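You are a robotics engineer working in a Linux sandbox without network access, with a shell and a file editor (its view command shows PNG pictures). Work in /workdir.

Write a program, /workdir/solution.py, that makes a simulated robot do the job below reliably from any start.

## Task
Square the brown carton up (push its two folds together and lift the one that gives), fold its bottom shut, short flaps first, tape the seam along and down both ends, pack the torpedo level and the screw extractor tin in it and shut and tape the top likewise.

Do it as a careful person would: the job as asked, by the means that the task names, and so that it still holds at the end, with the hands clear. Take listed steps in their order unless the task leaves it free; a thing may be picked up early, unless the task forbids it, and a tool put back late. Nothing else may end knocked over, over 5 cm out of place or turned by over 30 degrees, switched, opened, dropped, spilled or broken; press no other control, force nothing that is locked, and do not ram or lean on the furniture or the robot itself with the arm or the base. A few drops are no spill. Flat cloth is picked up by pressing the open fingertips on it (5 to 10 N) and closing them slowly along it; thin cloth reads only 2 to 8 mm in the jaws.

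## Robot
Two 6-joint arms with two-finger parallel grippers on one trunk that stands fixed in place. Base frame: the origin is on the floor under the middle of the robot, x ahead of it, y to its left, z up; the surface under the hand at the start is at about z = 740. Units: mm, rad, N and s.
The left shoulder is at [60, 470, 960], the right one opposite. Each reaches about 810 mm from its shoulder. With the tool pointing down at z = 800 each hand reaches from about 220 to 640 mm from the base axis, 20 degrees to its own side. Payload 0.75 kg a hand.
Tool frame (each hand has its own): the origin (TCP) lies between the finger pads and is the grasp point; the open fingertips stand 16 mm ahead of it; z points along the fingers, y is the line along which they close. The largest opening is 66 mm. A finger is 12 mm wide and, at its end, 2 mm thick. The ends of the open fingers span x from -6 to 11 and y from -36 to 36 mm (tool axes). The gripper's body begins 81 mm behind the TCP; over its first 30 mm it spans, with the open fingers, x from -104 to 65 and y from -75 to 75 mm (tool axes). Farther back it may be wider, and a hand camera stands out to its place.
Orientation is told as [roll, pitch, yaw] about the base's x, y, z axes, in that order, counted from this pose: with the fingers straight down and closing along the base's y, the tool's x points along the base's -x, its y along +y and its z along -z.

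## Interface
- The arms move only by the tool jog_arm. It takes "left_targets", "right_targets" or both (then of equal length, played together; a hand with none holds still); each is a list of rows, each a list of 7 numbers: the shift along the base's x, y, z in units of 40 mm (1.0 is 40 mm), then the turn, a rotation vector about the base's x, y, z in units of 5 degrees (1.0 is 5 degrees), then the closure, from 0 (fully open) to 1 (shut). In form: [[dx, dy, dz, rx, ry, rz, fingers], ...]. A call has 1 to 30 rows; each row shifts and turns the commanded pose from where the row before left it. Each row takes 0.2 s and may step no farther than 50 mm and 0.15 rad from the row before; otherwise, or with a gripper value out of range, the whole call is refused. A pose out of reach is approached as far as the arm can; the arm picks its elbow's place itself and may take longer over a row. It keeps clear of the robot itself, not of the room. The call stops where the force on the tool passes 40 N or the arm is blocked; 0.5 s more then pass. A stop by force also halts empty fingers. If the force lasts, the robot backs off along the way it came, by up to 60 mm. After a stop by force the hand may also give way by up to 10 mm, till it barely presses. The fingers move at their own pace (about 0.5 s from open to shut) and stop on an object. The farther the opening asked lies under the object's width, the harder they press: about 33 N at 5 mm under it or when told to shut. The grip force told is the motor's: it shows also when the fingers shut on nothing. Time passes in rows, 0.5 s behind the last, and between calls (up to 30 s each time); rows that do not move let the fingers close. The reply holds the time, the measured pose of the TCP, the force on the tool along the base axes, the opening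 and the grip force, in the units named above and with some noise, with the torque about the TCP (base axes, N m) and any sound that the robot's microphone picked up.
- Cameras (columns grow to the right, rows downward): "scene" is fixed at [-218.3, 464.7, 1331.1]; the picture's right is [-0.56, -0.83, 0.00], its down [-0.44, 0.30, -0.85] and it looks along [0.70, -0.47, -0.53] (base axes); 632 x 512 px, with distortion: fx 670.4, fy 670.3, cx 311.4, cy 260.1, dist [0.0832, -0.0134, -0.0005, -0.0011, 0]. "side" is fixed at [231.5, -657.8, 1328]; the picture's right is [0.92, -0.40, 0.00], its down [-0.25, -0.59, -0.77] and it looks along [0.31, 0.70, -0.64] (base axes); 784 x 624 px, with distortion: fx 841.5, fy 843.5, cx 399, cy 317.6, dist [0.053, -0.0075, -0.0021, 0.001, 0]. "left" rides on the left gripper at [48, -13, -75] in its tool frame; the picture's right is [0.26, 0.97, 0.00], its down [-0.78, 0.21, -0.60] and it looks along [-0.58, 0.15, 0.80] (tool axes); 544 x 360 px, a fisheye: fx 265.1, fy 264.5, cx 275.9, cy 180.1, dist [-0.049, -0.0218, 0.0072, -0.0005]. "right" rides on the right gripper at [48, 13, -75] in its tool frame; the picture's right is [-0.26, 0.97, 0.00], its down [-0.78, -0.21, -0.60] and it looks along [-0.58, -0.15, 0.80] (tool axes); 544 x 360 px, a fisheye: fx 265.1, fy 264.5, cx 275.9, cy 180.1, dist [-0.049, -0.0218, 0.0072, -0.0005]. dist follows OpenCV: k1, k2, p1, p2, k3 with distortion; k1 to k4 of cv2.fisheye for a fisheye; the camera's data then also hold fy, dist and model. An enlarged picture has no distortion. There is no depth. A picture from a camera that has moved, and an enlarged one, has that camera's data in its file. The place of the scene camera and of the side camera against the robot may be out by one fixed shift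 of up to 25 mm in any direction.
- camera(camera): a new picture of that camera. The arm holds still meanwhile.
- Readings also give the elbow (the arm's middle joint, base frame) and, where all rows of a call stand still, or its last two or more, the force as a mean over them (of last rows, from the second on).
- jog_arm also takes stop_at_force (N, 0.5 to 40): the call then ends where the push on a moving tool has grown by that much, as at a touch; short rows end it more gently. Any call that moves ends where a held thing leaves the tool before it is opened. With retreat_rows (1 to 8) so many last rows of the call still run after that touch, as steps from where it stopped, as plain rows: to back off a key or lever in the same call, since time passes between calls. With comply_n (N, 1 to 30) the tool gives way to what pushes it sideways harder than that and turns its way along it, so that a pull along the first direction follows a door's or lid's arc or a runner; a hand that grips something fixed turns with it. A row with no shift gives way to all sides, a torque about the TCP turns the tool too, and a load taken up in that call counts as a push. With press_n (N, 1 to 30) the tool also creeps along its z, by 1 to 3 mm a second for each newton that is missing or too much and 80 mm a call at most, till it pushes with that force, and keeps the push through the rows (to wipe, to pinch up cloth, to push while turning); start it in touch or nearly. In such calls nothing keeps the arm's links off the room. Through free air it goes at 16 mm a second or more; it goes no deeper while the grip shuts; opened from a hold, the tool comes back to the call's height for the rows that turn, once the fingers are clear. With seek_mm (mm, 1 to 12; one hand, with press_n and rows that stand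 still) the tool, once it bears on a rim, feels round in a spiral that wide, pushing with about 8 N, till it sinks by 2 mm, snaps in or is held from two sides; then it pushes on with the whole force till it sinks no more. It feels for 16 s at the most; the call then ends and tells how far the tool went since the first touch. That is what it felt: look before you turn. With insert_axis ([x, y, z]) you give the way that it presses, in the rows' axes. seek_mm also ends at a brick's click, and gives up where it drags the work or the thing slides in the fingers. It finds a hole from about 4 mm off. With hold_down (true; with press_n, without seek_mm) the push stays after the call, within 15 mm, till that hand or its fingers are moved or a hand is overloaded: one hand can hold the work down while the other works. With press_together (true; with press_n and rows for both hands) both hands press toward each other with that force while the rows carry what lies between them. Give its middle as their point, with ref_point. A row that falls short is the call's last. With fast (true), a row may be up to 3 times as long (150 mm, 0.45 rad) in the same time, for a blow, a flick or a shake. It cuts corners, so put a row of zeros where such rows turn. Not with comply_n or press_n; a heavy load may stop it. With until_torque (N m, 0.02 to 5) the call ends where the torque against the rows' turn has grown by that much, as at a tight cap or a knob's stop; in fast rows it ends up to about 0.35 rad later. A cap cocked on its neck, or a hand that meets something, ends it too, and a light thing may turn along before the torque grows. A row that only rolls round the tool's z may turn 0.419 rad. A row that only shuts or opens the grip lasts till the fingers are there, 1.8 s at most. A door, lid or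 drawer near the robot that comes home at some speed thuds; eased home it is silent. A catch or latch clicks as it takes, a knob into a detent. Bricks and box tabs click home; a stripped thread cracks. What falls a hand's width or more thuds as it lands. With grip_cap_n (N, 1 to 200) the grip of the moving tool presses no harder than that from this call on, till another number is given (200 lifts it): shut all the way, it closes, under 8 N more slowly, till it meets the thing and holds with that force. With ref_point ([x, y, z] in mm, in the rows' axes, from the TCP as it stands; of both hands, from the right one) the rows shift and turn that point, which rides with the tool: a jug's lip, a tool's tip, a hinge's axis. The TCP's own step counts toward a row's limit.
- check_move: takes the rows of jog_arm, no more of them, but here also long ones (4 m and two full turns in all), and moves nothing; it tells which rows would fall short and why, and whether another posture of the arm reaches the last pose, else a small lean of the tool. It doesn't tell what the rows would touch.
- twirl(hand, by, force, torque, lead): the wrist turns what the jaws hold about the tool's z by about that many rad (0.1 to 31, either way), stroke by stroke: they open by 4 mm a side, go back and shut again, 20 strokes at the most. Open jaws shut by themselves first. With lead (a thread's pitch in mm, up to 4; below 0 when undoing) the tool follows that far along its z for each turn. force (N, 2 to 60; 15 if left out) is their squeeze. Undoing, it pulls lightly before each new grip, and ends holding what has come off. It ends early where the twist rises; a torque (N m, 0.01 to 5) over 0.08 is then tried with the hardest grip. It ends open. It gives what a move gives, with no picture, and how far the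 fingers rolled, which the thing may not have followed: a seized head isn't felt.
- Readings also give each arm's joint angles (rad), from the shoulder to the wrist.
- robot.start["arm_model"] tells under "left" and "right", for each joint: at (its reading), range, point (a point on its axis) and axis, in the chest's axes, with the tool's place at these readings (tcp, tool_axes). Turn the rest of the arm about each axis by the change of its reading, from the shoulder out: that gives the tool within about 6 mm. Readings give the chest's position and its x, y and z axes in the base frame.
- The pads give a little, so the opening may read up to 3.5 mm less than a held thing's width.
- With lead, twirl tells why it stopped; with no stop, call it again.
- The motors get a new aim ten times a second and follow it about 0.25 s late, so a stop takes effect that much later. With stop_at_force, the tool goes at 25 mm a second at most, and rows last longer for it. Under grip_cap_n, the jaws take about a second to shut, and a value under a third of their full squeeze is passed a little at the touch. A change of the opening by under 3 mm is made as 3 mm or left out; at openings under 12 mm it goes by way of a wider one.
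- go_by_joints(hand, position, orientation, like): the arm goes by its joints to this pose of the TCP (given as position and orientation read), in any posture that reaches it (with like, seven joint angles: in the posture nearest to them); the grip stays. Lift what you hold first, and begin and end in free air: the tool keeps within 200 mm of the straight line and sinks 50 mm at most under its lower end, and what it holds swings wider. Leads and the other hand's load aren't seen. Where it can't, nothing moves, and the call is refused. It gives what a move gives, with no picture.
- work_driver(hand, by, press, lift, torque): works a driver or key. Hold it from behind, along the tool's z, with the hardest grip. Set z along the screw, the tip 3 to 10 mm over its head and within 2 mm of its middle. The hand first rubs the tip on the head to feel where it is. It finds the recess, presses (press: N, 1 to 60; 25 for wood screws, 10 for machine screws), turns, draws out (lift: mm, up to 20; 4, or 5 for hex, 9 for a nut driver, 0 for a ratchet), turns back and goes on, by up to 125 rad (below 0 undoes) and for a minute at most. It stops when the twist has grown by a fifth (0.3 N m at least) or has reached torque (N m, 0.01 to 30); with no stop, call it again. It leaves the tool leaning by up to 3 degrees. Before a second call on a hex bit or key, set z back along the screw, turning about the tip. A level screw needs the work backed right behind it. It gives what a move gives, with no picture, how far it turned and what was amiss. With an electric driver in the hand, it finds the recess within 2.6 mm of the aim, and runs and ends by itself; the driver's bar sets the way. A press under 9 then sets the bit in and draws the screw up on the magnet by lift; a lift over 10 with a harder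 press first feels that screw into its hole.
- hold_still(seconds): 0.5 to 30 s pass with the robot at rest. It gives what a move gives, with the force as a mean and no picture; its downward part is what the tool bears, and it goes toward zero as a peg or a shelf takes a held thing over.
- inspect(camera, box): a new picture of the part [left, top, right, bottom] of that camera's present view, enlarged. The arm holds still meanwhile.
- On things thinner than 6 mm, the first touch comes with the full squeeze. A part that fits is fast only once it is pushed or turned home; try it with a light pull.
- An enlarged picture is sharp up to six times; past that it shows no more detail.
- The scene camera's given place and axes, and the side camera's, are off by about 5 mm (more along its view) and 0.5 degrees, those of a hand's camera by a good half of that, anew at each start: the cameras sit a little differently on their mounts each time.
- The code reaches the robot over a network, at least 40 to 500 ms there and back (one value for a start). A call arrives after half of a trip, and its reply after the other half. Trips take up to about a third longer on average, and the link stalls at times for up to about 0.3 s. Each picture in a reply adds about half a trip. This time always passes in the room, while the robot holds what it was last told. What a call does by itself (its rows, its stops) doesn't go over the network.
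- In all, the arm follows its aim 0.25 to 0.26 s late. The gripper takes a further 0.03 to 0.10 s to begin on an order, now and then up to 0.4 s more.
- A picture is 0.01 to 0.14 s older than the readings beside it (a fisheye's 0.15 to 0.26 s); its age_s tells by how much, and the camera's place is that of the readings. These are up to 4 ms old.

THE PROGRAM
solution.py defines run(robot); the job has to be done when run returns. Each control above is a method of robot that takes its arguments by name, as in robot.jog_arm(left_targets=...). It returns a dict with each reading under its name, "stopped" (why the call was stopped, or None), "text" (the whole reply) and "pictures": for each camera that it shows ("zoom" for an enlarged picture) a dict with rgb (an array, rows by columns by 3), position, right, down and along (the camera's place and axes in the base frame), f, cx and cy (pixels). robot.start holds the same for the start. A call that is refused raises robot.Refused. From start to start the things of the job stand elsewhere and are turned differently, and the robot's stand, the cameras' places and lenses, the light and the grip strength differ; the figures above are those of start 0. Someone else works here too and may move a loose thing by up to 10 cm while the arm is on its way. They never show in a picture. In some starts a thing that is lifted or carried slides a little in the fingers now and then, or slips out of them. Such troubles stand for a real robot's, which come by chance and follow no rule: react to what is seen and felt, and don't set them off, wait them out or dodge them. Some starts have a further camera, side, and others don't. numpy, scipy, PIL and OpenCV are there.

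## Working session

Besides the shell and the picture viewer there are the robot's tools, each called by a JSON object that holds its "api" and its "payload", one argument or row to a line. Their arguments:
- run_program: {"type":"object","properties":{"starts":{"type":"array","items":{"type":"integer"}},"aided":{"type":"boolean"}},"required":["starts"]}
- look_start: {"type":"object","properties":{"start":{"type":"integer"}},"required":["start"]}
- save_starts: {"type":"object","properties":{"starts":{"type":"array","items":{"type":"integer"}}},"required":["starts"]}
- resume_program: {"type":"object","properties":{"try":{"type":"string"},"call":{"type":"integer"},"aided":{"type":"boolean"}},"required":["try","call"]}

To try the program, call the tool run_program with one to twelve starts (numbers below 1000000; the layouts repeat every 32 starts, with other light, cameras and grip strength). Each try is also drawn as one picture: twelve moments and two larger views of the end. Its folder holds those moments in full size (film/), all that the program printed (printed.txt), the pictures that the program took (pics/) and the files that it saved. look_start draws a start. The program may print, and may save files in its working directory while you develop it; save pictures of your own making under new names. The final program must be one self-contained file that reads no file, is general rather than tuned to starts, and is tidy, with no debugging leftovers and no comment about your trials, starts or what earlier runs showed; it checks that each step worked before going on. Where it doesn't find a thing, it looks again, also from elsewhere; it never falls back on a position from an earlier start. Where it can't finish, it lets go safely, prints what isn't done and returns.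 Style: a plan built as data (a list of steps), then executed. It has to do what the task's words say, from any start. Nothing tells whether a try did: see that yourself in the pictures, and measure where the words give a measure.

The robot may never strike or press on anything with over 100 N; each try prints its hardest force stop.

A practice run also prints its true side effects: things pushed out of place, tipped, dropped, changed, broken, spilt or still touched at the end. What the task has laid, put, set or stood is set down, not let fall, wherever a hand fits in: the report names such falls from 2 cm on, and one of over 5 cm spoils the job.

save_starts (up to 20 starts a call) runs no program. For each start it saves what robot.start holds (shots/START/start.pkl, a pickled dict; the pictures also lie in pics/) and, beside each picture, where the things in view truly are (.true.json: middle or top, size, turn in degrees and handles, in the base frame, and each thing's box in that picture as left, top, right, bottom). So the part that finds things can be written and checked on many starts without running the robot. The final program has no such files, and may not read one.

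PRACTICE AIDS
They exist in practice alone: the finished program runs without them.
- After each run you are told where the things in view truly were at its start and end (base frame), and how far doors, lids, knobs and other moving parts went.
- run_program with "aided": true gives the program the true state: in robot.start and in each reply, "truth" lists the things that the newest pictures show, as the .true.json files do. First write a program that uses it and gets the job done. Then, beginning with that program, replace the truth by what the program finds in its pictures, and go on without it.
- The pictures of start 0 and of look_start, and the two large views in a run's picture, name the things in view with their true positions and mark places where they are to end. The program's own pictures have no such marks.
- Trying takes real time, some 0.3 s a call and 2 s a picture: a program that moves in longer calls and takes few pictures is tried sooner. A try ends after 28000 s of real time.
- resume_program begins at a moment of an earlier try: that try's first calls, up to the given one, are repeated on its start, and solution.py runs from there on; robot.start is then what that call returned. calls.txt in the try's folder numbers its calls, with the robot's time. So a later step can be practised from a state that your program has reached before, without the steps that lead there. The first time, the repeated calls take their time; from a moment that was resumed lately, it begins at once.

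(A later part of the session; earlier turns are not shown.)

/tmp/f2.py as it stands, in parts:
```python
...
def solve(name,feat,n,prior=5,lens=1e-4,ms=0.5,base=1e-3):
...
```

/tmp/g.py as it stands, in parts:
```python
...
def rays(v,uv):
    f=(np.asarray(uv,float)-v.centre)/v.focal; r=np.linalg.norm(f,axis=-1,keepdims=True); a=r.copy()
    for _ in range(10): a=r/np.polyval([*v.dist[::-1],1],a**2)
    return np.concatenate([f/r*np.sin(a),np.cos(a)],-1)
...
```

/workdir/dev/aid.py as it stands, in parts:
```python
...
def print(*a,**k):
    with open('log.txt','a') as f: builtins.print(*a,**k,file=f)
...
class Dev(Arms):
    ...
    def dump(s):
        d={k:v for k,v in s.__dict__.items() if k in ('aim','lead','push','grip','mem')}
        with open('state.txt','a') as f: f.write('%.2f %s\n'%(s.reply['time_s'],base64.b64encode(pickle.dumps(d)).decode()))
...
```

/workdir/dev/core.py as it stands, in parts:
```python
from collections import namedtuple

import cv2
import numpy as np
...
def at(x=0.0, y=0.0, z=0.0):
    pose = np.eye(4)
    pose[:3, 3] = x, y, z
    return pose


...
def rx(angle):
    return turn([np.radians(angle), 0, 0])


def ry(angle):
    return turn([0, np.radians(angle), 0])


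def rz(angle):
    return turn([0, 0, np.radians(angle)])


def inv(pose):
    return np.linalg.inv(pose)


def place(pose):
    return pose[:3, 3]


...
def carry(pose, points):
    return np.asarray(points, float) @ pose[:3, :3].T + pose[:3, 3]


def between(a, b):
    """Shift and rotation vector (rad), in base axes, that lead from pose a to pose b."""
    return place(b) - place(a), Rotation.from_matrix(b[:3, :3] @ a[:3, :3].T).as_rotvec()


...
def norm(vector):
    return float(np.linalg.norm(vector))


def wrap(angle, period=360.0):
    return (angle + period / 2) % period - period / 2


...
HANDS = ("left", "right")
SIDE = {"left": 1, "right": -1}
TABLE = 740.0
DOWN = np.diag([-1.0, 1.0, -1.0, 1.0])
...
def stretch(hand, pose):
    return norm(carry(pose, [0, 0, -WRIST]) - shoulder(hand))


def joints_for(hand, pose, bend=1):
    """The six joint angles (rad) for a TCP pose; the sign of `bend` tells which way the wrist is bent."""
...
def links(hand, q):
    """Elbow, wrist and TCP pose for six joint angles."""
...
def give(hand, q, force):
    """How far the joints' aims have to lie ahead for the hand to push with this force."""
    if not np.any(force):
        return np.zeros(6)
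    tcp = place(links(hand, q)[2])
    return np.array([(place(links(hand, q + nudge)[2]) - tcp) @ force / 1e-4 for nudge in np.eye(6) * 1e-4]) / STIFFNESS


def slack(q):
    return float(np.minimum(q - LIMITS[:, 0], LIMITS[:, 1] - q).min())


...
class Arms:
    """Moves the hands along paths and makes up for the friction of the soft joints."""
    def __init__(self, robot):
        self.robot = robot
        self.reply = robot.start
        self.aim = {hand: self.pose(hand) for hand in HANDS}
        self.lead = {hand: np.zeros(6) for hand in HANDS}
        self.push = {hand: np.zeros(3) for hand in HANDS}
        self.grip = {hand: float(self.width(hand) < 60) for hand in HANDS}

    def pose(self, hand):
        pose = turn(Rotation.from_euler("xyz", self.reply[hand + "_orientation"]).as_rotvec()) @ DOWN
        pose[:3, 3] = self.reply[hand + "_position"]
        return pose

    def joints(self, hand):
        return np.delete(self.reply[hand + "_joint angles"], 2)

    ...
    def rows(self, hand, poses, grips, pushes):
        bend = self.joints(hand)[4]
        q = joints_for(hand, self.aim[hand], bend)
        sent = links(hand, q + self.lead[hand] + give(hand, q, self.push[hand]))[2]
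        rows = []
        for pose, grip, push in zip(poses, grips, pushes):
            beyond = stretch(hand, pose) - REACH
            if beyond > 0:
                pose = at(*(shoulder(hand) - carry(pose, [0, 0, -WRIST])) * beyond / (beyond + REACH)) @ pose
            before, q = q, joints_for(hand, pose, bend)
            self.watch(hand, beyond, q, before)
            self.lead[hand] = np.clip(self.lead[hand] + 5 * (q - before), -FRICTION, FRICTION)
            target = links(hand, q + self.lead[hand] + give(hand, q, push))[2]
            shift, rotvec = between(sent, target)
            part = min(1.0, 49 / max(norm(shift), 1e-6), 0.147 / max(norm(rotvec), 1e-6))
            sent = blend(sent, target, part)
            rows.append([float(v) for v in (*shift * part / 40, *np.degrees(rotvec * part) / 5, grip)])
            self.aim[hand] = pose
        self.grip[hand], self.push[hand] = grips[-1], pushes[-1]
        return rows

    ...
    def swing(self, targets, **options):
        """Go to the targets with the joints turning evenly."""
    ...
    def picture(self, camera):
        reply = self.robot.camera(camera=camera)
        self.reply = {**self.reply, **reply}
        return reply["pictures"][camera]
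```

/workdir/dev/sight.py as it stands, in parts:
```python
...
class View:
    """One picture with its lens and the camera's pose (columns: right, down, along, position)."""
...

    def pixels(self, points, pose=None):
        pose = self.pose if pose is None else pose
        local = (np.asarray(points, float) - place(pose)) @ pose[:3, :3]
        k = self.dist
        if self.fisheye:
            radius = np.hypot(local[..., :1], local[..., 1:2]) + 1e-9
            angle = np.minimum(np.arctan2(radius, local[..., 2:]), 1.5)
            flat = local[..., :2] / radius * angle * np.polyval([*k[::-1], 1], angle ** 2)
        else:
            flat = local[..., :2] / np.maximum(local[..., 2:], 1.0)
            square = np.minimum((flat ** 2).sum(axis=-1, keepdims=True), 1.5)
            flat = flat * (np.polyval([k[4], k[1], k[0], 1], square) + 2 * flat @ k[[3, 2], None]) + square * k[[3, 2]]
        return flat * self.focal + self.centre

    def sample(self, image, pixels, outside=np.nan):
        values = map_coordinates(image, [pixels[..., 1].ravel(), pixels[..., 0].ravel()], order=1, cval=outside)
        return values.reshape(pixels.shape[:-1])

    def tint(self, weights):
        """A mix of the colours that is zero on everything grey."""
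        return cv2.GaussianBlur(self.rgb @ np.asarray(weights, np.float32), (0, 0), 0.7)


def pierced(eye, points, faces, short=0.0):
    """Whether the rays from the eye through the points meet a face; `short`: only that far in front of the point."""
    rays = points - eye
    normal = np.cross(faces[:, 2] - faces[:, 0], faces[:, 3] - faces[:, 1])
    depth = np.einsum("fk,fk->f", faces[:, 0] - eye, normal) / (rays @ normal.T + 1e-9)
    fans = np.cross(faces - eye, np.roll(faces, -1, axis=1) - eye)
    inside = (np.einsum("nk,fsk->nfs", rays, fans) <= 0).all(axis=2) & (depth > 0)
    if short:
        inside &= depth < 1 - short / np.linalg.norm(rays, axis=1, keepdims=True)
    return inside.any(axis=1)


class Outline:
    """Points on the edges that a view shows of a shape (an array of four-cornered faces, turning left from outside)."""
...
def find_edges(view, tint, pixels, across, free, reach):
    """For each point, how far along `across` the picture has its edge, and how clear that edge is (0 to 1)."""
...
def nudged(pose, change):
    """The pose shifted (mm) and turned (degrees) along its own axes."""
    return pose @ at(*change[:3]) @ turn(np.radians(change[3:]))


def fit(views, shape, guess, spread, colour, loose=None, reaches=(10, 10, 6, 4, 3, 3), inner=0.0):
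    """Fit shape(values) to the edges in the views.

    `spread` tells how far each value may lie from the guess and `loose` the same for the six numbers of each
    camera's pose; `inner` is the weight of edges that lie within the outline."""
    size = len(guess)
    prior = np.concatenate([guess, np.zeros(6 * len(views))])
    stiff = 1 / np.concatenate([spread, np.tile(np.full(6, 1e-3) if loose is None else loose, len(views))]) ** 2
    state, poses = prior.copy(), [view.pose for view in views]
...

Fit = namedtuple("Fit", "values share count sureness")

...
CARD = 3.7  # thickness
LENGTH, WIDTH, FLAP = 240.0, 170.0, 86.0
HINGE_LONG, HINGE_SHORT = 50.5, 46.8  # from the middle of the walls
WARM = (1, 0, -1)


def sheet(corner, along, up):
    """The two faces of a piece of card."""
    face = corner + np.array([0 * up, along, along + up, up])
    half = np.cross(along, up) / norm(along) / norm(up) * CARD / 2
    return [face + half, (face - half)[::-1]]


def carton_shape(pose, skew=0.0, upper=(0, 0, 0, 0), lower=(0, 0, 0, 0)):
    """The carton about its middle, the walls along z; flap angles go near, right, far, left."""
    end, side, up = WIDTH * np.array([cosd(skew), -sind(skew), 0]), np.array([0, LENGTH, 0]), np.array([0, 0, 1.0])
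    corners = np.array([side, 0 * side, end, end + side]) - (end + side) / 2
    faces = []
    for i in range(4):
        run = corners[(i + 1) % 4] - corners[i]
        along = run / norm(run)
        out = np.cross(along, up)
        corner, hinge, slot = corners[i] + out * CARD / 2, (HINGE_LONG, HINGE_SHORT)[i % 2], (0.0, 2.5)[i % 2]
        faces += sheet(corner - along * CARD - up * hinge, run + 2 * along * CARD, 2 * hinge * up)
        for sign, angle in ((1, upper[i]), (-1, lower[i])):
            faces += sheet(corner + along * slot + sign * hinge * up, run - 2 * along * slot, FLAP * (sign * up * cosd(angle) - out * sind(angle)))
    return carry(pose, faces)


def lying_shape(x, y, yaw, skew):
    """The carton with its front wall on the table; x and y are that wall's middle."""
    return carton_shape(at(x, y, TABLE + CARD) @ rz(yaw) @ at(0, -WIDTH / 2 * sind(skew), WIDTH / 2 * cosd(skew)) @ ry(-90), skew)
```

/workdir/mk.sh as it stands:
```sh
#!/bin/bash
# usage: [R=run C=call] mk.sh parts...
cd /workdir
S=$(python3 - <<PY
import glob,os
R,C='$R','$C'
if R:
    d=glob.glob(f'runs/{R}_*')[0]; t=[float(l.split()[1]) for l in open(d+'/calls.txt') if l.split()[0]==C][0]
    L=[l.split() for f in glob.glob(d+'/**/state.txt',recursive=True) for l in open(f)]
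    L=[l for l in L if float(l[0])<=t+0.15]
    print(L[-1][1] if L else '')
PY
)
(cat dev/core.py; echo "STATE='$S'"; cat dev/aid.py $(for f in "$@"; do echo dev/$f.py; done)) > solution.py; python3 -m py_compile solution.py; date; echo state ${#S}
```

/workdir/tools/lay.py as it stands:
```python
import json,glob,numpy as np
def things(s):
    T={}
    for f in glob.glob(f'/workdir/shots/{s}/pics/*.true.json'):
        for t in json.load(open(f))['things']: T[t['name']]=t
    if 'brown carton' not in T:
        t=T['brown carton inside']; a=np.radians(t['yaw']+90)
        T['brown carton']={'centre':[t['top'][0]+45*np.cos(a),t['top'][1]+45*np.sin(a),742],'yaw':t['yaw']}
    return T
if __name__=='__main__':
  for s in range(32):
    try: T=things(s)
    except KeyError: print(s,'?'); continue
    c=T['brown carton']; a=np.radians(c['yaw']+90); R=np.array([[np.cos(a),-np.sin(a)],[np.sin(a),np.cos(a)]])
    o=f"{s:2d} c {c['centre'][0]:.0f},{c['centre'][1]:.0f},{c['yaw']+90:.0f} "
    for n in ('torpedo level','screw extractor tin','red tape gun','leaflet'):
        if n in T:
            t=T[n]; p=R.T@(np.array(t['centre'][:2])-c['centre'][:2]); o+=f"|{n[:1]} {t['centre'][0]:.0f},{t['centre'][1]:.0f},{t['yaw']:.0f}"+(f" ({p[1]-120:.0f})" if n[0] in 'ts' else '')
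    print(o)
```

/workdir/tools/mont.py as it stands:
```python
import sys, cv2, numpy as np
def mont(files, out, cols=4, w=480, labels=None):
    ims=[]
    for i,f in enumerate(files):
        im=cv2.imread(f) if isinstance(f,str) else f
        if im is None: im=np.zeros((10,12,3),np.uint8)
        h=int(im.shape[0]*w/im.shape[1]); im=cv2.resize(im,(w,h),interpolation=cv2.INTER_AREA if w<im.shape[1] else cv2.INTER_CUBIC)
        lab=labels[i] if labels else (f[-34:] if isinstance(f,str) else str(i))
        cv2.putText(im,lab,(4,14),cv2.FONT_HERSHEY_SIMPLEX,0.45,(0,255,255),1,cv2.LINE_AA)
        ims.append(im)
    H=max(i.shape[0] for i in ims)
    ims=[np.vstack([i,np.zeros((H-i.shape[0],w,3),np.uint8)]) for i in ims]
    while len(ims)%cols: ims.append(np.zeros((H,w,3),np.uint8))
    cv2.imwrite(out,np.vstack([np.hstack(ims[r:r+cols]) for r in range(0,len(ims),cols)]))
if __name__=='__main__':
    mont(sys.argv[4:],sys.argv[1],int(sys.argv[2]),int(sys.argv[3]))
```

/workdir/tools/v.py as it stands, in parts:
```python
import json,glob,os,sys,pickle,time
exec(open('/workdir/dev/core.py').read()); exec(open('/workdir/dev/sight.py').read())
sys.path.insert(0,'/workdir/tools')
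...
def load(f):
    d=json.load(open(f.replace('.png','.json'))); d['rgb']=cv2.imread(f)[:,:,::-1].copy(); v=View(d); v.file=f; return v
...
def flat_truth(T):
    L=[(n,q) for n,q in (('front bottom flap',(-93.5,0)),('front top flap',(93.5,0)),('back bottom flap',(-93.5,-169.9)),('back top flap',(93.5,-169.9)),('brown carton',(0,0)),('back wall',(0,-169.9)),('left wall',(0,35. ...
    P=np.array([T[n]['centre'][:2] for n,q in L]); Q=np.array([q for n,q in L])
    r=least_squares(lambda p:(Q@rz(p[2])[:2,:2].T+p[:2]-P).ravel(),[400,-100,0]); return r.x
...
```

```bash
cd /workdir && python3 - <<'E'
s=open('dev/sight.py').read()
a=s.index('def fit('); b=s.index('Fit = namedtuple')
s=s[:a]+'''def fit(views, shape, guess, spread, colour, cameras=None, loose=(1, 1, 1, 0.25, 0.25, 0.25), reaches=(10, 10, 6, 4, 3, 3), inner=0.0):
    """Fit shape(values) to the edges in the views.

    `spread` tells how far each value may lie from the guess and `loose` the same for the six numbers of each
    camera's pose. cameras(values) gives these poses if they depend on the values. `inner` is the weight of the
    edges that lie within the outline."""
    size = len(guess)
    prior = np.concatenate([guess, np.zeros(6 * len(views))])
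    stiff = 1 / np.concatenate([spread, np.tile(loose, len(views))]) ** 2
    state, given = prior.copy(), [view.pose for view in views]
    cameras = cameras or (lambda values: given)
    tints = [view.tint(colour) for view in views]
    views = [copy(view) for view in views]
    for reach in reaches:
        faces, poses = shape(state[:size]), cameras(state[:size])
        others = [(shape(state[:size] + nudge), cameras(state[:size] + nudge)) for nudge in 0.01 * np.eye(size)]
        slopes, offsets, weights, frees = [], [], [], []
        for i, view in enumerate(views):
            own = slice(size + 6 * i, size + 6 * i + 6)
            view.pose = nudged(poses[i], state[own])
            outline = Outline(view, faces)
            points = outline.points(faces)
            pixels = view.pixels(points)
            play = inv(poses[i]) @ view.pose
            moved = [view.pixels(outline.points(other), other_poses[i] @ play) for other, other_poses in others]
            moved += [view.pixels(points, nudged(poses[i], state[own] + nudge)) for nudge in 0.01 * np.eye(6)]
            slope = np.zeros((len(points), len(state)))
            slope[:, np.r_[:size, own]] = np.einsum("pnk,nk->np", np.array(moved) - pixels, outline.across) / 0.01
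            offset, clear = find_edges(view, tints[i], pixels, outline.across, outline.free, reach)
            slopes.append(slope), offsets.append(offset), frees.append(outline.free)
            weights.append(clear * np.where(outline.free, 1.0, inner))
        slope, offset, weight, free = (np.concatenate(part) for part in (slopes, offsets, weights, frees))
        change = np.zeros(len(state))
        for scale in (reach, reach / 2, reach / 4, reach / 4):
            trust = weight / (1 + ((offset - slope @ change) / scale) ** 2) ** 2 / 4
            sureness = slope.T @ (slope * trust[:, None]) + np.diag(stiff)
            change = np.linalg.solve(sureness, slope.T @ (trust * offset) + stiff * (prior - state))
        state += change
    agree = np.split((np.abs(offset - slope @ change) < 1.5) & (weight > 0.3) & free, np.cumsum([len(f) for f in frees])[:-1])
    shares = np.array([part.sum() / max(f.sum(), 1) for part, f in zip(agree, frees)])
    count = sum(part.sum() for part in agree)
    return Fit(state[:size], np.sqrt(np.diag(inv(sureness)))[:size], count / max(free.sum(), 1), shares, int(count))


'''+s[b:].replace('"values share count sureness"','"values doubt share shares count"')
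s=s.replace('faces += sheet(corner - along * CARD - up * hinge, run + 2 * along * CARD, 2 * hinge * up)','faces += sheet(corner - along * CARD / 2 - up * hinge, run + along * CARD, 2 * hinge * up)').replace('240.0, 170.0, 86.0','240.0, 170.0, 87.0')
s=s.replace('''    def sample(self''','''    def rays(self, pixels):
        """Directions, in the camera's axes, in which a hand's camera sees these pixels."""
        flat = (np.asarray(pixels, float) - self.centre) / self.focal
        angle = radius = np.linalg.norm(flat, axis=-1, keepdims=True) + 1e-9
        for _ in range(8):
            angle = radius / np.polyval([*self.dist[::-1], 1], angle ** 2)
        return np.concatenate([flat / radius * np.sin(angle), np.cos(angle)], axis=-1)

    def sample(self''')
open('dev/sight.py','w').write(s)
s=open('dev/core.py').read().replace('from collections import namedtuple\n','from collections import namedtuple\nfrom copy import copy\n')
open('dev/core.py','w').write(s)
E
cat > /tmp/h.py <<'E'
exec(open('/workdir/tools/v.py').read())
MO=pickle.load(open('/tmp/mo.pkl','rb'))
for s in (19,7,12):
  D=pickle.load(open(glob.glob(f'runs/048_start{s}/**/cal.pkl',recursive=True)[0],'rb')); p=flat_truth(D['T'])
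  for name,bs,sel in (('all',1e-3,slice(None)),('8',1e-3,slice(0,None,3)),('8b',1e-3,slice(1,None,3)),('all base',4,slice(None)),('8 base',4,slice(0,None,3)),('8b base',4,slice(1,None,3))):
    L=D['data'][sel]; V=[View(d['pic']) for d in L]; K=[inv(links(d['hand'],d['q'])[2])@v.pose for d,v in zip(L,V)]
    def cams(x):
        Y=x[3:].reshape(2,-1); return [at(*Y[k][12:])@nudged(links(d['hand'],d['q']+np.radians(Y[k][:6]))[2]@m,Y[k][6:12]) for d,m in zip(L,K) for k in [HANDS.index(d['hand'])]]
    g=np.r_[p+[15,-10,3],*[np.r_[np.zeros(6),MO[s,h]+[0,.7,.3],np.zeros(6)] for h in HANDS]]; t=time.time()
    r=fit(V,lambda x:lying_shape(*x[:3],88),g,np.r_[40,40,10,np.tile([1,1,1,2.5,2.5,2.5,.7,.7,.7,.3,.3,.3,bs,bs,bs],2)],WARM,cams,loose=[.7]*3+[.15]*3,reaches=(36,24,16,10,6,4,3,3))
    Y=r.values[3:].reshape(2,-1); E=at(*r.values[:2])@rz(r.values[2])@inv(at(*p[:2])@rz(p[2])); o=[]
    for k,h in enumerate(HANDS):
        for P in (at(400,SIDE[h]*60,760)@DOWN,at(400,-60+SIDE[h]*107,900)@rx(-SIDE[h]*90)@DOWN):
            o+=list(place(inv(E)@at(*Y[k][12:])@links(h,joints_for(h,P)+np.radians(Y[k][:6]))[2])-place(P))
    print(s,'%-8s'%name,'sh %.2f %.2f'%(r.share,r.shares.min()),'carton',r.values[:3]-p,'tcp',np.round(o,1),'%.1fs'%(time.time()-t))
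E
python3 /tmp/h.py
```

```text
19 all      sh 0.92 0.78 carton [6.57 2.34 0.16] tcp [-1.  -2.9 -0.6 -7.5 -1.7 -6.6 -1.3  0.9  4.4  7.5 -8.3  2.8] 14.7s
19 8        sh 0.92 0.79 carton [5.5  1.25 0.14] tcp [-1.2 -2.4 -0.4 -7.8 -1.1 -6.6  0.5  0.4  6.5  8.4 -8.6  4.6] 4.1s
19 8b       sh 0.93 0.87 carton [7.12 2.75 0.43] tcp [ 0.3 -3.  -0.3 -6.  -1.4 -6.6 -1.7  1.4  6.2  6.4 -8.3  4. ] 4.2s
19 all base sh 0.93 0.78 carton [6.05 2.24 0.23] tcp [-0.5 -2.1 -0.7 -6.6 -0.8 -6.6 -2.6  0.3  4.3  7.1 -8.9  2.5] 14.5s
19 8 base   sh 0.92 0.79 carton [5.73 1.52 0.24] tcp [-1.1 -2.1 -0.3 -7.3 -0.8 -6.4 -0.8 -0.3  4.8  8.4 -9.   3.2] 2.8s
19 8b base  sh 0.94 0.84 carton [5.81 2.51 0.43] tcp [ 0.6 -2.6 -0.6 -5.1 -0.7 -6.7 -2.4  0.8  5.8  6.5 -8.5  3.5] 2.2s
7 all      sh 0.92 0.72 carton [-8.77  1.25  0.42] tcp [ 4.3  8.3  2.2  2.9 -1.9 12.7  3.7 -7.5  4.   9.3 -4.4 11.7] 9.9s
7 8        sh 0.90 0.72 carton [-9.68  1.68  0.48] tcp [ 4.7  8.3  3.2  3.1 -1.7 13.2  4.4 -8.   4.7 10.2 -5.1 12.6] 2.2s
7 8b       sh 0.95 0.86 carton [-7.35  2.23  0.45] tcp [ 4.1  8.7  3.1  2.2 -1.6 13.4  3.5 -7.8  4.9  9.2 -5.4 12.6] 2.1s
7 all base sh 0.93 0.72 carton [-10.27   1.48   0.37] tcp [ 4.7  8.8  2.   3.4 -1.1 12.5  2.6 -8.5  4.1  9.6 -5.3 11.8] 8.6s
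7 8 base   sh 0.91 0.72 carton [-10.62   1.5    0.4 ] tcp [ 4.6  8.7  3.   3.4 -1.3 13.1  3.7 -8.8  4.6 10.5 -5.5 12.4] 2.3s
7 8b base  sh 0.95 0.87 carton [-8.64  2.1   0.39] tcp [ 4.3  8.8  2.8  2.5 -1.3 13.1  2.8 -8.4  4.3  9.6 -5.4 12.3] 2.2s
12 all      sh 0.89 0.47 carton [5.57 3.79 0.52] tcp [ 0.1  1.6  0.7 -2.2 -0.3  1.3 -2.9  5.8  1.9 -8.9  1.  -6.6] 8.6s
12 8        sh 0.90 0.79 carton [7.06 5.18 0.48] tcp [-0.7  2.1  1.6 -2.9 -0.   2.4 -3.5  5.7  2.4 -9.2  0.5 -6. ] 4.2s
12 8b       sh 0.88 0.73 carton [5.18 2.95 0.7 ] tcp [ 1.1  1.7 -0.4 -0.   0.2  0.4 -1.8  5.2  3.9 -9.   0.6 -5. ] 4.1s
12 all base sh 0.89 0.47 carton [4.99 2.9  0.38] tcp [ 0.2  1.9  0.6 -1.9  0.   1.2 -3.6  5.5  1.7 -8.9  0.8 -6.6] 14.3s
12 8 base   sh 0.91 0.79 carton [6.72 3.97 0.33] tcp [-0.6  2.3  1.7 -2.5  0.1  2.6 -3.9  5.4  2.  -9.2  0.3 -6.2] 4.2s
12 8b base  sh 0.89 0.73 carton [4.44 2.24 0.58] tcp [ 1.4  1.8 -0.8  0.2  0.6  0.  -2.3  5.   3.8 -9.   0.4 -5. ] 4.1s
```

```bash
cd /workdir && cat > /tmp/i.py <<'E'
exec(open('/workdir/tools/v.py').read())
rng=np.random.default_rng(1)
def look(h,x,y,z,dip,slew,roll): s=SIDE[h]; return at(x,y,z)@rz(s*slew)@rx(-s*(90-dip))@rz(roll)@DOWN
for h in HANDS:
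    s=SIDE[h]; v=load(f'shots/19/pics/000_{h}.png'); st=pickle.load(open('shots/19/start.pkl','rb'))
    class Rb: start=st
    M=inv(Arms(Rb).pose(h))@v.pose
    C=[(380,-130,0),(440,-10,15),(330,-230,-15)]; cand=[]
    while len(cand)<150:
        p=(rng.integers(28,50)*10,s*rng.integers(0,40)*10-(60 if s<0 else 20),rng.integers(90,110)*10,rng.integers(2,11)*10,rng.integers(-4,6)*10,rng.integers(-9,10)*10)
        P=look(h,*p); q=joints_for(h,P); pts=carry(P,[[0,0,16],[-104,0,-81],[65,0,-81],[0,75,-81],[0,-75,-81],[0,0,-200]])
        if slack(q)<0.3 or stretch(h,P)>565 or q[4]<0.45 or abs(q[3])>1.9 or abs(q[5])>2.0 or pts[:,2].min()<880 or pts[:,0].max()>530 or pts[:,0].min()<260 or (s*(pts[:,1]+60)).min()<50: continue
        Is=[]
        for c in C:
            v.pose=P@M; F=lying_shape(*c,88); o=Outline(v,F); k=o.free
            if k.sum()<70: break
            def px(x): return (v.pixels(carry(at(x[0],x[1])@at(*c[:2])@rz(x[2])@at(-c[0],-c[1]),o.points(F)[k]),nudged(links(h,q+np.radians(x[3:9]))[2]@M,x[9:15]+x[15:21]))*o.across[k]).sum(1)
            J=np.array([(px(d)-px(0*d))/1e-3 for d in np.eye(21)*1e-3]).T; A=J.T@J/4+np.diag(np.r_[np.zeros(15),1/np.array([.7]*3+[.15]*3)**2])
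            Is.append(A[:15,:15]-A[:15,15:]@inv(A[15:,15:])@A[15:,:15])
        else: cand.append((p,q,Is))
    Ts=[at(400,s*60,760)@DOWN,at(400,-60+s*107,900)@rx(-s*90)@DOWN,at(400,-60+s*107,900)@ry(90)@rx(-s*90)@DOWN,at(400,-60+s*50,930)@rx(-s*45)@rz(90)@DOWN]
    G=[]
    for T in Ts:
        q=joints_for(h,T); f=lambda x: np.r_[place(links(h,q+np.radians(x[3:9]))[2])-[x[0],x[1],0],2*np.degrees(between(T,links(h,q+np.radians(x[3:9]))[2])[1])]
        G.append(np.array([(f(d)-f(0*d))/1e-3 for d in np.eye(15)*1e-3]).T)
    G=np.vstack(G); A0=np.diag(1/np.array([40,40,10,1,1,1,2.5,2.5,2.5,.7,.7,.7,.3,.3,.3])**2); S=[]
    cost=lambda S: np.mean([np.trace(G@inv(A0+sum(cand[i][2][c] for i in S))@G.T) for c in range(3)])
    for n in range(6): S.append(min((i for i in range(len(cand)) if i not in S),key=lambda i:cost(S+[i]))); print(n,np.sqrt(cost(S)/24))
    import itertools
    q0=joints_for(h,at(400,s*200,1000)@DOWN); best=min(itertools.permutations(S),key=lambda S:sum(np.abs(a-b).max() for a,b in zip([q0]+[cand[i][1] for i in S],[cand[i][1] for i in S]+[q0])))
    for i in best: print(h,tuple(int(a) for a in cand[i][0]),np.degrees(cand[i][1]).round())
E
python3 /tmp/i.py
```

```text
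0 4.965646053693408
1 2.0387531403114267
2 1.8136331858470738
3 1.7327079316460803
4 1.676485912619307
5 1.6498156994286983
left (360, 90, 940, 60, 30, -50) [ 50.  11. 105.   9.  35.  23.]
left (420, 130, 910, 100, 0, -90) [ 46.  36.  65.  -7.  86. -43.]
left (470, 330, 920, 40, 20, -90) [  -1.   13.  116.   65.   53. -114.]
left (340, 40, 1000, 50, -40, -20) [ 42.  28.  70.  40.  82. -23.]
left (440, 10, 980, 20, 0, 50) [36. 30. 88. 87. 50. 30.]
left (350, 240, 940, 20, -20, 60) [  9.  18. 118.  68.  83.  13.]
0 4.561708197297969
1 1.735905646961431
2 1.4636723683348762
3 1.3631177290789858
4 1.3172838420291684
5 1.2892947348572836
right (360, -170, 980, 80, 20, -30) [43.  8. 96.  5. 67. 91.]
right (420, -150, 910, 40, 0, -50) [ 25.  20. 108.  66.  50.  31.]
right (400, -270, 900, 100, -40, 80) [ 35.  13. 105. -11.  61. -79.]
right (320, -250, 920, 50, -10, 60) [ 18.   0. 128.  50.  57. -82.]
right (360, -440, 980, 20, 20, -60) [-32.   1. 134.  68.  84.  14.]
right (360, -450, 970, 30, -20, -90) [-22.  15. 108.  41. 102.  40.]
```

```bash
cd /workdir && python3 - <<'E'
s=open('dev/core.py').read()
s=s.replace('''        self.reply = robot.start
''','''        self.reply = robot.start
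        self.errors = {hand: np.zeros(12) for hand in HANDS}  # of the six joints' readings and of the camera's mount
''')
s=s.replace('''        pose[:3, 3] = self.reply[hand + "_position"]
        return pose
''','''        pose[:3, 3] = self.reply[hand + "_position"]
        q = self.joints(hand)
        return links(hand, q + np.radians(self.errors[hand][:6]))[2] @ inv(links(hand, q)[2]) @ pose
''')
s=s.replace('''        bend = self.joints(hand)[4]
        q = joints_for(hand, self.aim[hand], bend)
        sent = links(hand, q + self.lead[hand] + give(hand, q, self.push[hand]))[2]''','''        bend, zero = self.joints(hand)[4], np.radians(self.errors[hand][:6])
        q = joints_for(hand, self.aim[hand], bend) - zero
        sent = links(hand, q + self.lead[hand] + give(hand, q, self.push[hand]))[2]''')
s=s.replace("before, q = q, joints_for(hand, pose, bend)\n","before, q = q, joints_for(hand, pose, bend) - zero\n")
s+='''
    def view(self, hand):
        view = View(self.picture(hand))
        view.hand, view.joints = hand, self.joints(hand)
        view.mount = inv(links(hand, view.joints)[2]) @ view.pose
        view.pose = view.corrected(self.errors[hand])
        return view
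'''
open('dev/core.py','w').write(s)
s=open('dev/sight.py').read()
s=s.replace('''    def pixels(self''','''    def corrected(self, errors):
        """Where a hand's camera truly was, given the errors of the joints' readings and of its mount."""
        return nudged(links(self.hand, self.joints + np.radians(errors[:6]))[2] @ self.mount, errors[6:])

    def pixels(self''',1)
s=s.replace('''def pierced(''','''    def mask(self, colour):
        """1 where the picture has this colour (a range of hues, least saturation), -1 where not, 0 on the robot."""
        hue, saturation, value = cv2.split(cv2.cvtColor(cv2.GaussianBlur(self.rgb, (0, 0), 0.8), cv2.COLOR_RGB2HSV))
        has = (np.abs(wrap(hue - colour.hue)) < colour.within) & (saturation > colour.saturation) & (value > 0.12)
        return np.where(has, 1.0, self.hidden - 1).astype(np.float32)


Colour = namedtuple("Colour", "hue within saturation tint")
BROWN = Colour(31, 11, 0.3, (1, 0, -1))
CELL = 4.0  # of the map of the table
MAP = np.stack(np.meshgrid(np.arange(100, 860, CELL), np.arange(-860, 640, CELL), indexing="ij"), axis=-1)


def search(views, colour, size, height, yaws):
    """Where on the table a rectangle of this colour, size and height matches best: x, y, yaw and a score up to 1."""
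    points = np.dstack([MAP, np.full(MAP.shape[:2], TABLE + height)])
    votes = np.array([view.sample(view.mask(colour), view.pixels(points), 0.0) for view in views])
    votes = (votes.sum(axis=0) / np.maximum(np.abs(votes).sum(axis=0), 1)).astype(np.float32)
    span = np.arange(-(norm(size) / 2 + 24) // CELL, (norm(size) / 2 + 24) // CELL + 2) * CELL
    grid, best = np.stack(np.meshgrid(span, span, indexing="ij"), axis=-1), (0.0, 0.0, 0.0, -1.0)
    for yaw in yaws:
        beyond = (np.abs(grid @ rz(yaw)[:2, :2]) - np.array(size) / 2).max(axis=2)
        inside, around = beyond < 0, (beyond > 0) & (beyond < 24)
        scores = cv2.filter2D(votes, -1, (inside / inside.sum() - around / around.sum()) / 2, borderType=cv2.BORDER_CONSTANT)
        if scores.max() > best[3]:
            best = (*MAP[np.unravel_index(scores.argmax(), scores.shape)], yaw, float(scores.max()))
    return best


def mount_error(views):
    """How far a hand's camera sits from its told place, by the corners of the open fingertips in its pictures."""
    view, bright, rays = views[0], np.percentile([view.rgb.max(axis=2) for view in views], 70, axis=0), []
    for side in (-1, 1):
        origin = (view.pixels(FINGER_CORNER + [0, 33 * side, 0], view.mount) - 25).astype(int)
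        patch = cv2.getRectSubPix(bright.astype(np.float32), (50, 50), tuple(origin + 24.5))
        patch = cv2.resize(patch, None, fx=6, fy=6, interpolation=cv2.INTER_CUBIC)
        regions = cv2.connectedComponents((patch < 0.5 * np.percentile(patch, 75) + 0.05).astype(np.uint8))[1]
        finger = np.argwhere(regions == np.bincount(regions[regions > 0], minlength=2).argmax())[:, ::-1] / 6 - 5 / 12 + origin
        rays.append(view.mount[:3, :3] @ view.rays(finger[np.argmax(finger @ [-0.35 * side, -1])]))
    ranges = np.linalg.lstsq(np.column_stack([-rays[0], rays[1]]), [0, 66, 0], rcond=None)[0]
    error = (FINGER_CORNER - place(view.mount) - ranges @ rays / 2) @ view.mount[:3, :3]
    return error if norm(error) < 14 else np.zeros(3)


FINGER_CORNER = np.array([9.7, 0.0, 15.8])


def pierced(''',1).replace('(0, 0), 0.7)\n\n\n    def mask','(0, 0), 0.7)\n\n    def mask')
s=s.replace("view.tint(colour) for","view.tint(colour.tint) for").replace("WARM = (1, 0, -1)\n","")
open('dev/sight.py','w').write(s)
s=open('mk.sh').read().replace('(cat dev/core.py;','(cat dev/core.py dev/sight.py;'); open('mk.sh','w').write(s)
s=open('dev/aid.py').read().replace("('aim','lead','push','grip','mem')","('aim','lead','push','grip','mem','errors','carton','things','held','rack')"); open('dev/aid.py','w').write(s)
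E
cat > dev/s1.py <<'E'


# x, y, z, dip, slew and roll of the poses from which the hands look at the table
LOOKOUTS = {
    "left": [(360, 90, 940, 60, 30, -50), (420, 130, 910, 100, 0, -90), (470, 330, 920, 40, 20, -90),
             (340, 40, 1000, 50, -40, -20), (440, 10, 980, 20, 0, 50), (350, 240, 940, 20, -20, 60), (420, 260, 1000, 90, 0, 0)],
    "right": [(360, -170, 980, 80, 20, -30), (420, -150, 910, 40, 0, -50), (400, -270, 900, 100, -40, 80),
              (320, -250, 920, 50, -10, 60), (360, -440, 980, 20, 20, -60), (360, -450, 970, 30, -20, -90), (460, -520, 980, 90, 0, 0)],
}


def lookout(hand, x, y, z, dip, slew, roll):
    return at(x, y, z) @ rz(SIDE[hand] * slew) @ rx(SIDE[hand] * (dip - 90)) @ rz(roll) @ DOWN


def calibrate(views):
    """Find the flat carton and, with it as a target, the errors of both arms."""
    x, y, yaw, score = search(views, BROWN, (274, 410), 10, range(-48, 49, 3))
    guess = [*carry(at(x, y) @ rz(yaw), [0, 85, 0])[:2], yaw]
    for hand in HANDS:
        guess += [*np.zeros(6), *mount_error([view for view in views if view.hand == hand]), 0, 0, 0]
    spread = [40, 40, 10] + 2 * [1, 1, 1, 2.5, 2.5, 2.5, 0.7, 0.7, 0.7, 0.3, 0.3, 0.3]

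    def cameras(values):
        return [view.corrected(values[3:].reshape(2, 12)[HANDS.index(view.hand)]) for view in views]

    return fit(views, lambda values: lying_shape(*values[:3], 88), guess, spread, BROWN, cameras,
               loose=[0.7] * 3 + [0.15] * 3, reaches=(40, 28, 18, 12, 8, 5, 3, 3)), score, guess


def survey(b):
    views = []
    for i in range(len(LOOKOUTS["left"])):
        b.swing({hand: lookout(hand, *LOOKOUTS[hand][i]) for hand in HANDS}, rest=1)
        views += [b.view(hand) for hand in HANDS]
    found, score, guess = calibrate(views)
    print('cal', score, np.round(guess[:3]), found.values, found.share, found.shares)
    b.errors = dict(zip(HANDS, found.values[3:].reshape(2, 12)))
    b.aim = {hand: b.pose(hand) for hand in HANDS}
    for view in views:
        view.pose = view.corrected(b.errors[view.hand])
    b.carton = at(*found.values[:2], TABLE) @ rz(found.values[2])
    return views
E
cat > /tmp/j.py <<'E'
exec(open('/workdir/tools/v.py').read()); exec(open('/workdir/dev/s1.py').read())
P={}
for h in HANDS:
    Q=[joints_for(h,at(400,SIDE[h]*300 if h=='left' else -50,1000)@DOWN)]+[joints_for(h,lookout(h,*l)) for l in LOOKOUTS[h]]
    P[h]=np.array([[carry(links(h,a+(b-a)*t)[2],[[0,0,16],[-104,0,-81],[65,0,-81],[0,75,-81],[0,-75,-81],[0,0,-200]]) for t in np.linspace(0,1,12)] for a,b in zip(Q,Q[1:])])
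    print(h,P[h].min((1,2)).round().tolist(),P[h].max((1,2)).round().tolist())
print(np.linalg.norm(P['left'][:,:,:,None]-P['right'][:,:,None],axis=-1).min((1,2,3)))
for s in (19,7,12):
    D=pickle.load(open(glob.glob(f'runs/048_start{s}/**/cal.pkl',recursive=True)[0],'rb')); p=flat_truth(D['T']); V=[]
    for d in D['data'][::3]:
        v=View(d['pic']); v.hand,v.joints=d['hand'],d['q']; v.mount=inv(links(v.hand,v.joints)[2])@v.pose; V.append(v)
    r,sc,g=calibrate(V); print(sc,np.array(g[:3])-p,r.values[:3]-p,r.values[3:],r.share)
E
python3 /tmp/j.py
```

```text
left [[282.0, 60.0, 926.0], [282.0, 11.0, 894.0], [345.0, 14.0, 882.0], [319.0, -4.0, 910.0], [319.0, -12.0, 933.0], [319.0, -5.0, 883.0], [319.0, 185.0, 883.0]] [[504.0, 375.0, 1200.0], [495.0, 190.0, 1116.0], [529.0, 474.0, 1107.0], [530.0, 474.0, 1153.0], [512.0, 198.0, 1153.0], [509.0, 417.0, 1054.0], [524.0, 417.0, 1200.0]]
right [[298.0, -262.0, 964.0], [298.0, -303.0, 900.0], [310.0, -316.0, 866.0], [260.0, -377.0, 876.0], [260.0, -617.0, 908.0], [269.0, -621.0, 920.0], [314.0, -613.0, 920.0]] [[504.0, 25.0, 1202.0], [487.0, -132.0, 1177.0], [502.0, -138.0, 1097.0], [456.0, -170.0, 1097.0], [452.0, -224.0, 1073.0], [454.0, -423.0, 1070.0], [564.0, -437.0, 1180.0]]
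[183.87 162.22 167.52 233.56 233.56 427.44 631.59]
0.8045507669448853 [ -8.11 -17.44   1.03] [5.15 0.94 0.1 ] [ 0.14 -0.21  0.43 -1.09 -1.41 -0.01  1.25 -1.18  0.17 -0.18 -0.18  0.01 -1.09 -0.72  0.41  2.37 -1.29 -3.   -1.06 -0.43 -4.64  0.02  0.23  0.17] 0.920016927634363
0.7278594970703125 [12.4  -2.42  1.06] [-9.86  1.11  0.45] [ 0.01 -0.32  0.   -0.54  3.74  1.75  0.24 -1.23  1.64  0.07  0.01 -0.04 -0.41 -0.56  0.39  1.24  2.26  0.76 -1.23 -1.16  4.07 -0.06 -0.01  0.01] 0.8996879179670084
0.7788545489311218 [-3.98 -4.95  1.46] [7.04 5.41 0.55] [-0.79 -0.4   0.35 -0.41  0.5  -0.36  2.23 -3.24  0.62 -0.18  0.09  0.12  0.81  0.1  -0.59 -0.99 -1.98  1.71  1.24  4.33 -3.71 -0.48 -0.06 -0.  ] 0.9008658008658008
```

```bash
cd /workdir && python3 tools/lay.py && cat > /tmp/k.py <<'E'
exec(open('/workdir/tools/v.py').read())
ims=[]
G=np.stack(np.meshgrid(np.arange(1100,0,-4.),np.arange(900,-1000,-4.),indexing='ij'),-1); G=np.dstack([G,np.full(G.shape[:2],740.)])
for s in (0,2,5,9,14,19,22,27,30):
    acc=0;n=0
    for c in ('left','right'):
        v=load(f'shots/{s}/pics/000_{c}.png'); uv=v.pixels(G); w=(1-v.sample(v.hidden,uv,1.0))*(np.linalg.norm(uv-v.centre,axis=2)<300)/(30+np.linalg.norm(uv-v.centre,axis=2))**4
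        acc=acc+np.dstack([v.sample(v.rgb[:,:,k],uv,0) for k in (2,1,0)])*w[...,None]; n=n+w[...,None]
    im=np.clip(acc/(n+1e-20)*190,0,255).astype(np.uint8).copy()
    for y in range(-800,900,200): cv2.line(im,((900-y)//4,0),((900-y)//4,300),(0,0,255) if y==0 else (255,0,0),1)
    for x in range(200,1100,200): cv2.line(im,(0,(1100-x)//4),(500,(1100-x)//4),(255,0,0),1)
    ims.append(im)
mont(ims,'view/a.png',3,600)
E
python3 /tmp/k.py
```

```text
 0 c 398,5,4 |t 363,255,-127 (132)|s 561,339,-69 (202)|l 723,-59,-80
 1 c 370,-115,0 |t 346,59,152 (54)|s 469,207,-39 (202)|r 414,-563,5
 2 c 479,-96,-3 |t 447,177,58 (151)|s 581,135,-61 (116)
 3 c 418,-4,-2 |t 353,262,47 (144)|s 515,284,-47 (171)|l 726,-15,-84
 4 c 389,-195,-3 |t 278,67,-41 (136)|s 540,95,148 (178)|r 481,-548,-13|l 799,-223,-92
 5 c 365,-68,-14 |t 439,254,108 (210)|s 275,212,144 (130)|l 682,-158,-98
 6 c 461,-243,23 |t 358,-20,170 (126)|s 429,136,-157 (241)|r 423,-650,19
 7 c 333,-73,17 |t 469,127,-14 (31)|s 541,257,87 (135)
 8 c 455,-105,-4 |t 411,160,34 (141)|s 650,223,102 (221)|r 478,-534,-1
 9 c 475,-65,15 |t 426,240,-152 (187)|s 624,194,46 (92)
10 c 370,-215,0 |t 317,5,-19 (100)|s 534,-29,50 (66)|r 413,-663,5
11 c 433,-107,0 |t 401,202,-78 (189)|s 536,162,58 (149)
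12 c 429,-99,-7 |t 390,160,-95 (132)|s 630,112,15 (114)
13 c 435,-73,-10 |t 413,282,121 (226)|s 592,241,-158 (216)
14 c 295,-70,5 |t 466,81,-95 (16)|s 569,10,102 (-64)|l 724,-292,-79
15 c 480,-161,12 |t 297,48,172 (122)|s 582,81,-74 (96)
16 c 441,-201,-19 |t 378,178,112 (218)|s 664,112,-4 (249)|r 450,-638,24|l 706,-253,-103
17 c 424,-177,-16 |t 433,144,-107 (191)|s 291,66,74 (77)|r 409,-575,2
18 c 429,-217,2 |t 480,122,180 (217)|s 451,-19,116 (78)|r 513,-613,5
19 c 356,-142,-1 |t 343,150,-143 (172)|s 520,143,-100 (168)
20 c 431,-89,-10 |t 472,152,-78 (124)|s 599,135,101 (130)
21 c 475,-163,19 |t 442,96,-139 (136)|s 603,137,-19 (122)|l 811,-227,-86
22 c 460,-168,2 |t 379,9,-163 (60)|s 427,105,-178 (154)
23 c 470,-65,0 |t 383,206,-122 (151)|s 679,181,-157 (126)
24 c 420,-165,0 |t 654,104,-88 (149)|s 353,1,-172 (46)|r 463,-613,5
25 c 433,-127,-1 |t 295,68,3 (73)|s 549,141,117 (150)|l 690,-160,-93
26 c 406,-239,-5 |t 286,-8,136 (100)|s 533,32,82 (161)|r 309,-631,3
27 c 420,-65,0 |t 617,55,100 (0)|s 599,206,18 (151)
28 c 407,-123,0 |t 393,86,-150 (89)|s 432,210,-179 (213)|l 725,-133,-76
29 c 355,-54,-13 |t 356,171,-51 (99)|s 455,290,175 (238)
30 c 388,-113,1 |t 322,72,10 (66)|s 541,154,-58 (144)|r 483,-511,-14
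31 c 389,-139,14 |t 297,102,142 (136)|s 591,165,166 (126)|r 391,-534,3|l 747,-187,-98
```

View /workdir/view/a.png

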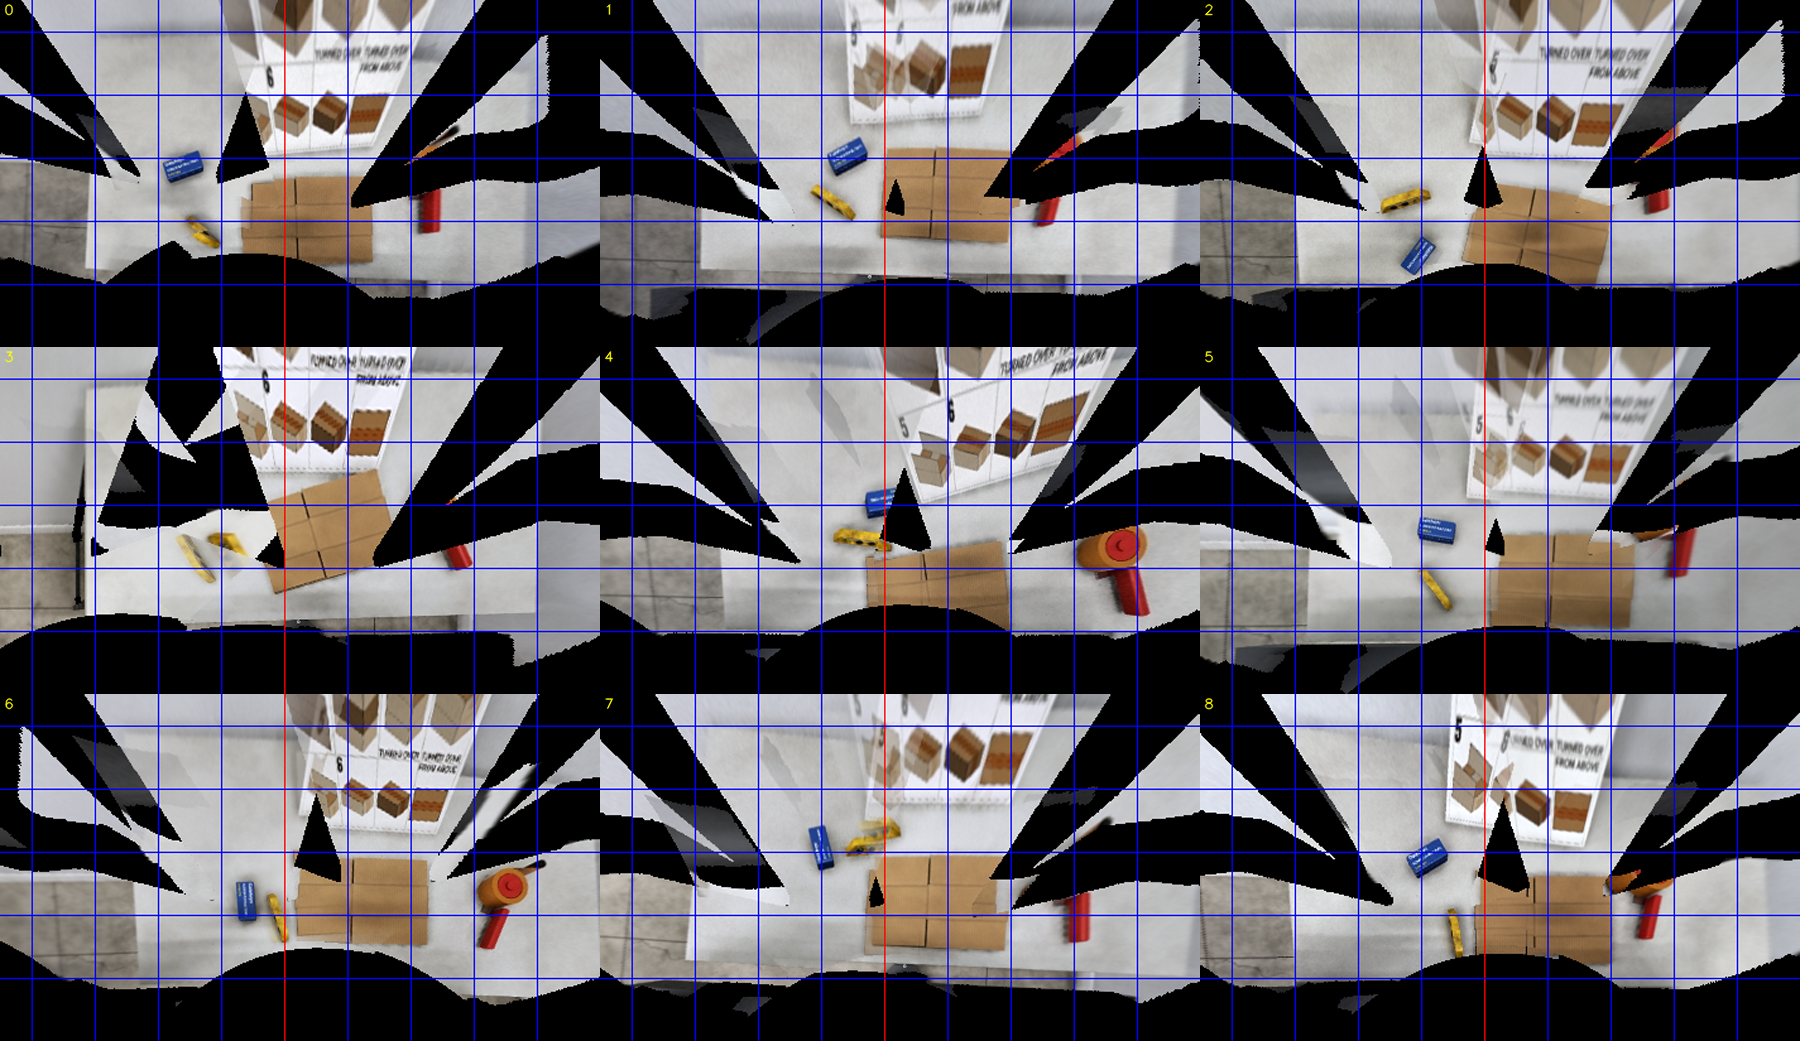

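```bash
cd /workdir && cat > /tmp/l.py <<'E'
exec(open('/workdir/tools/v.py').read())
from lay import things
for s in range(32):
    T=things(s); o=''
    for n,zg,off in (('torpedo level',22,30),('screw extractor tin',20,25)):
        t=T[n]; P=at(*t['centre'][:2],TABLE)@rz(t['yaw']); best=None
        for h in HANDS:
          for side in sorted(range(-44,45,2),key=abs):
            if best and abs(side)>=abs(best[0]): break
            c=[(abs(tilt)+abs(u)*.5,tilt,u) for tilt in range(-40,41,5) for u in (-off,0,off) if stretch(h,P@at(u,0,zg)@rx(side)@ry(tilt)@DOWN)<592]
            if c: best=(side,*min(c)[1:],h[0]); break
        if best[:3]!=(0,0,0): o+=f" {n[:1]} {t['centre'][:2]} {t['yaw']} {best}"
    if o: print(s,o)
E
python3 /tmp/l.py
```

```text
2  s [581.0, 135.0] -61.0 (0, -10, 0, 'l')
4  s [540.0, 95.0] 148.0 (0, 5, 0, 'l')
8  s [650.0, 223.0] 102.0 (0, 30, 0, 'l')
9  s [624.0, 194.0] 46.0 (-4, -25, -25, 'l')
10  s [534.0, -29.0] 50.0 (0, -20, 0, 'r')
12  s [630.0, 112.0] 15.0 (0, -35, -25, 'l')
14  s [569.0, 10.0] 102.0 (0, 40, 0, 'l')
15  s [582.0, 81.0] -74.0 (0, -25, 0, 'l')
16  s [664.0, 112.0] -4.0 (0, -35, -25, 'l')
18  s [451.0, -19.0] 116.0 (0, 15, 0, 'l')
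20  s [599.0, 135.0] 101.0 (0, 20, 0, 'l')
21  s [603.0, 137.0] -19.0 (0, -15, 0, 'l')
23  s [679.0, 181.0] -157.0 (2, 40, 25, 'l')
24  t [654.0, 104.0] -88.0 (14, -40, -30, 'l')
26  s [533.0, 32.0] 82.0 (0, 35, 0, 'l')
27  t [617.0, 55.0] 100.0 (0, 40, 30, 'l') s [599.0, 206.0] 18.0 (0, -5, 0, 'l')
31  s [591.0, 165.0] 166.0 (0, 10, 0, 'l')
```

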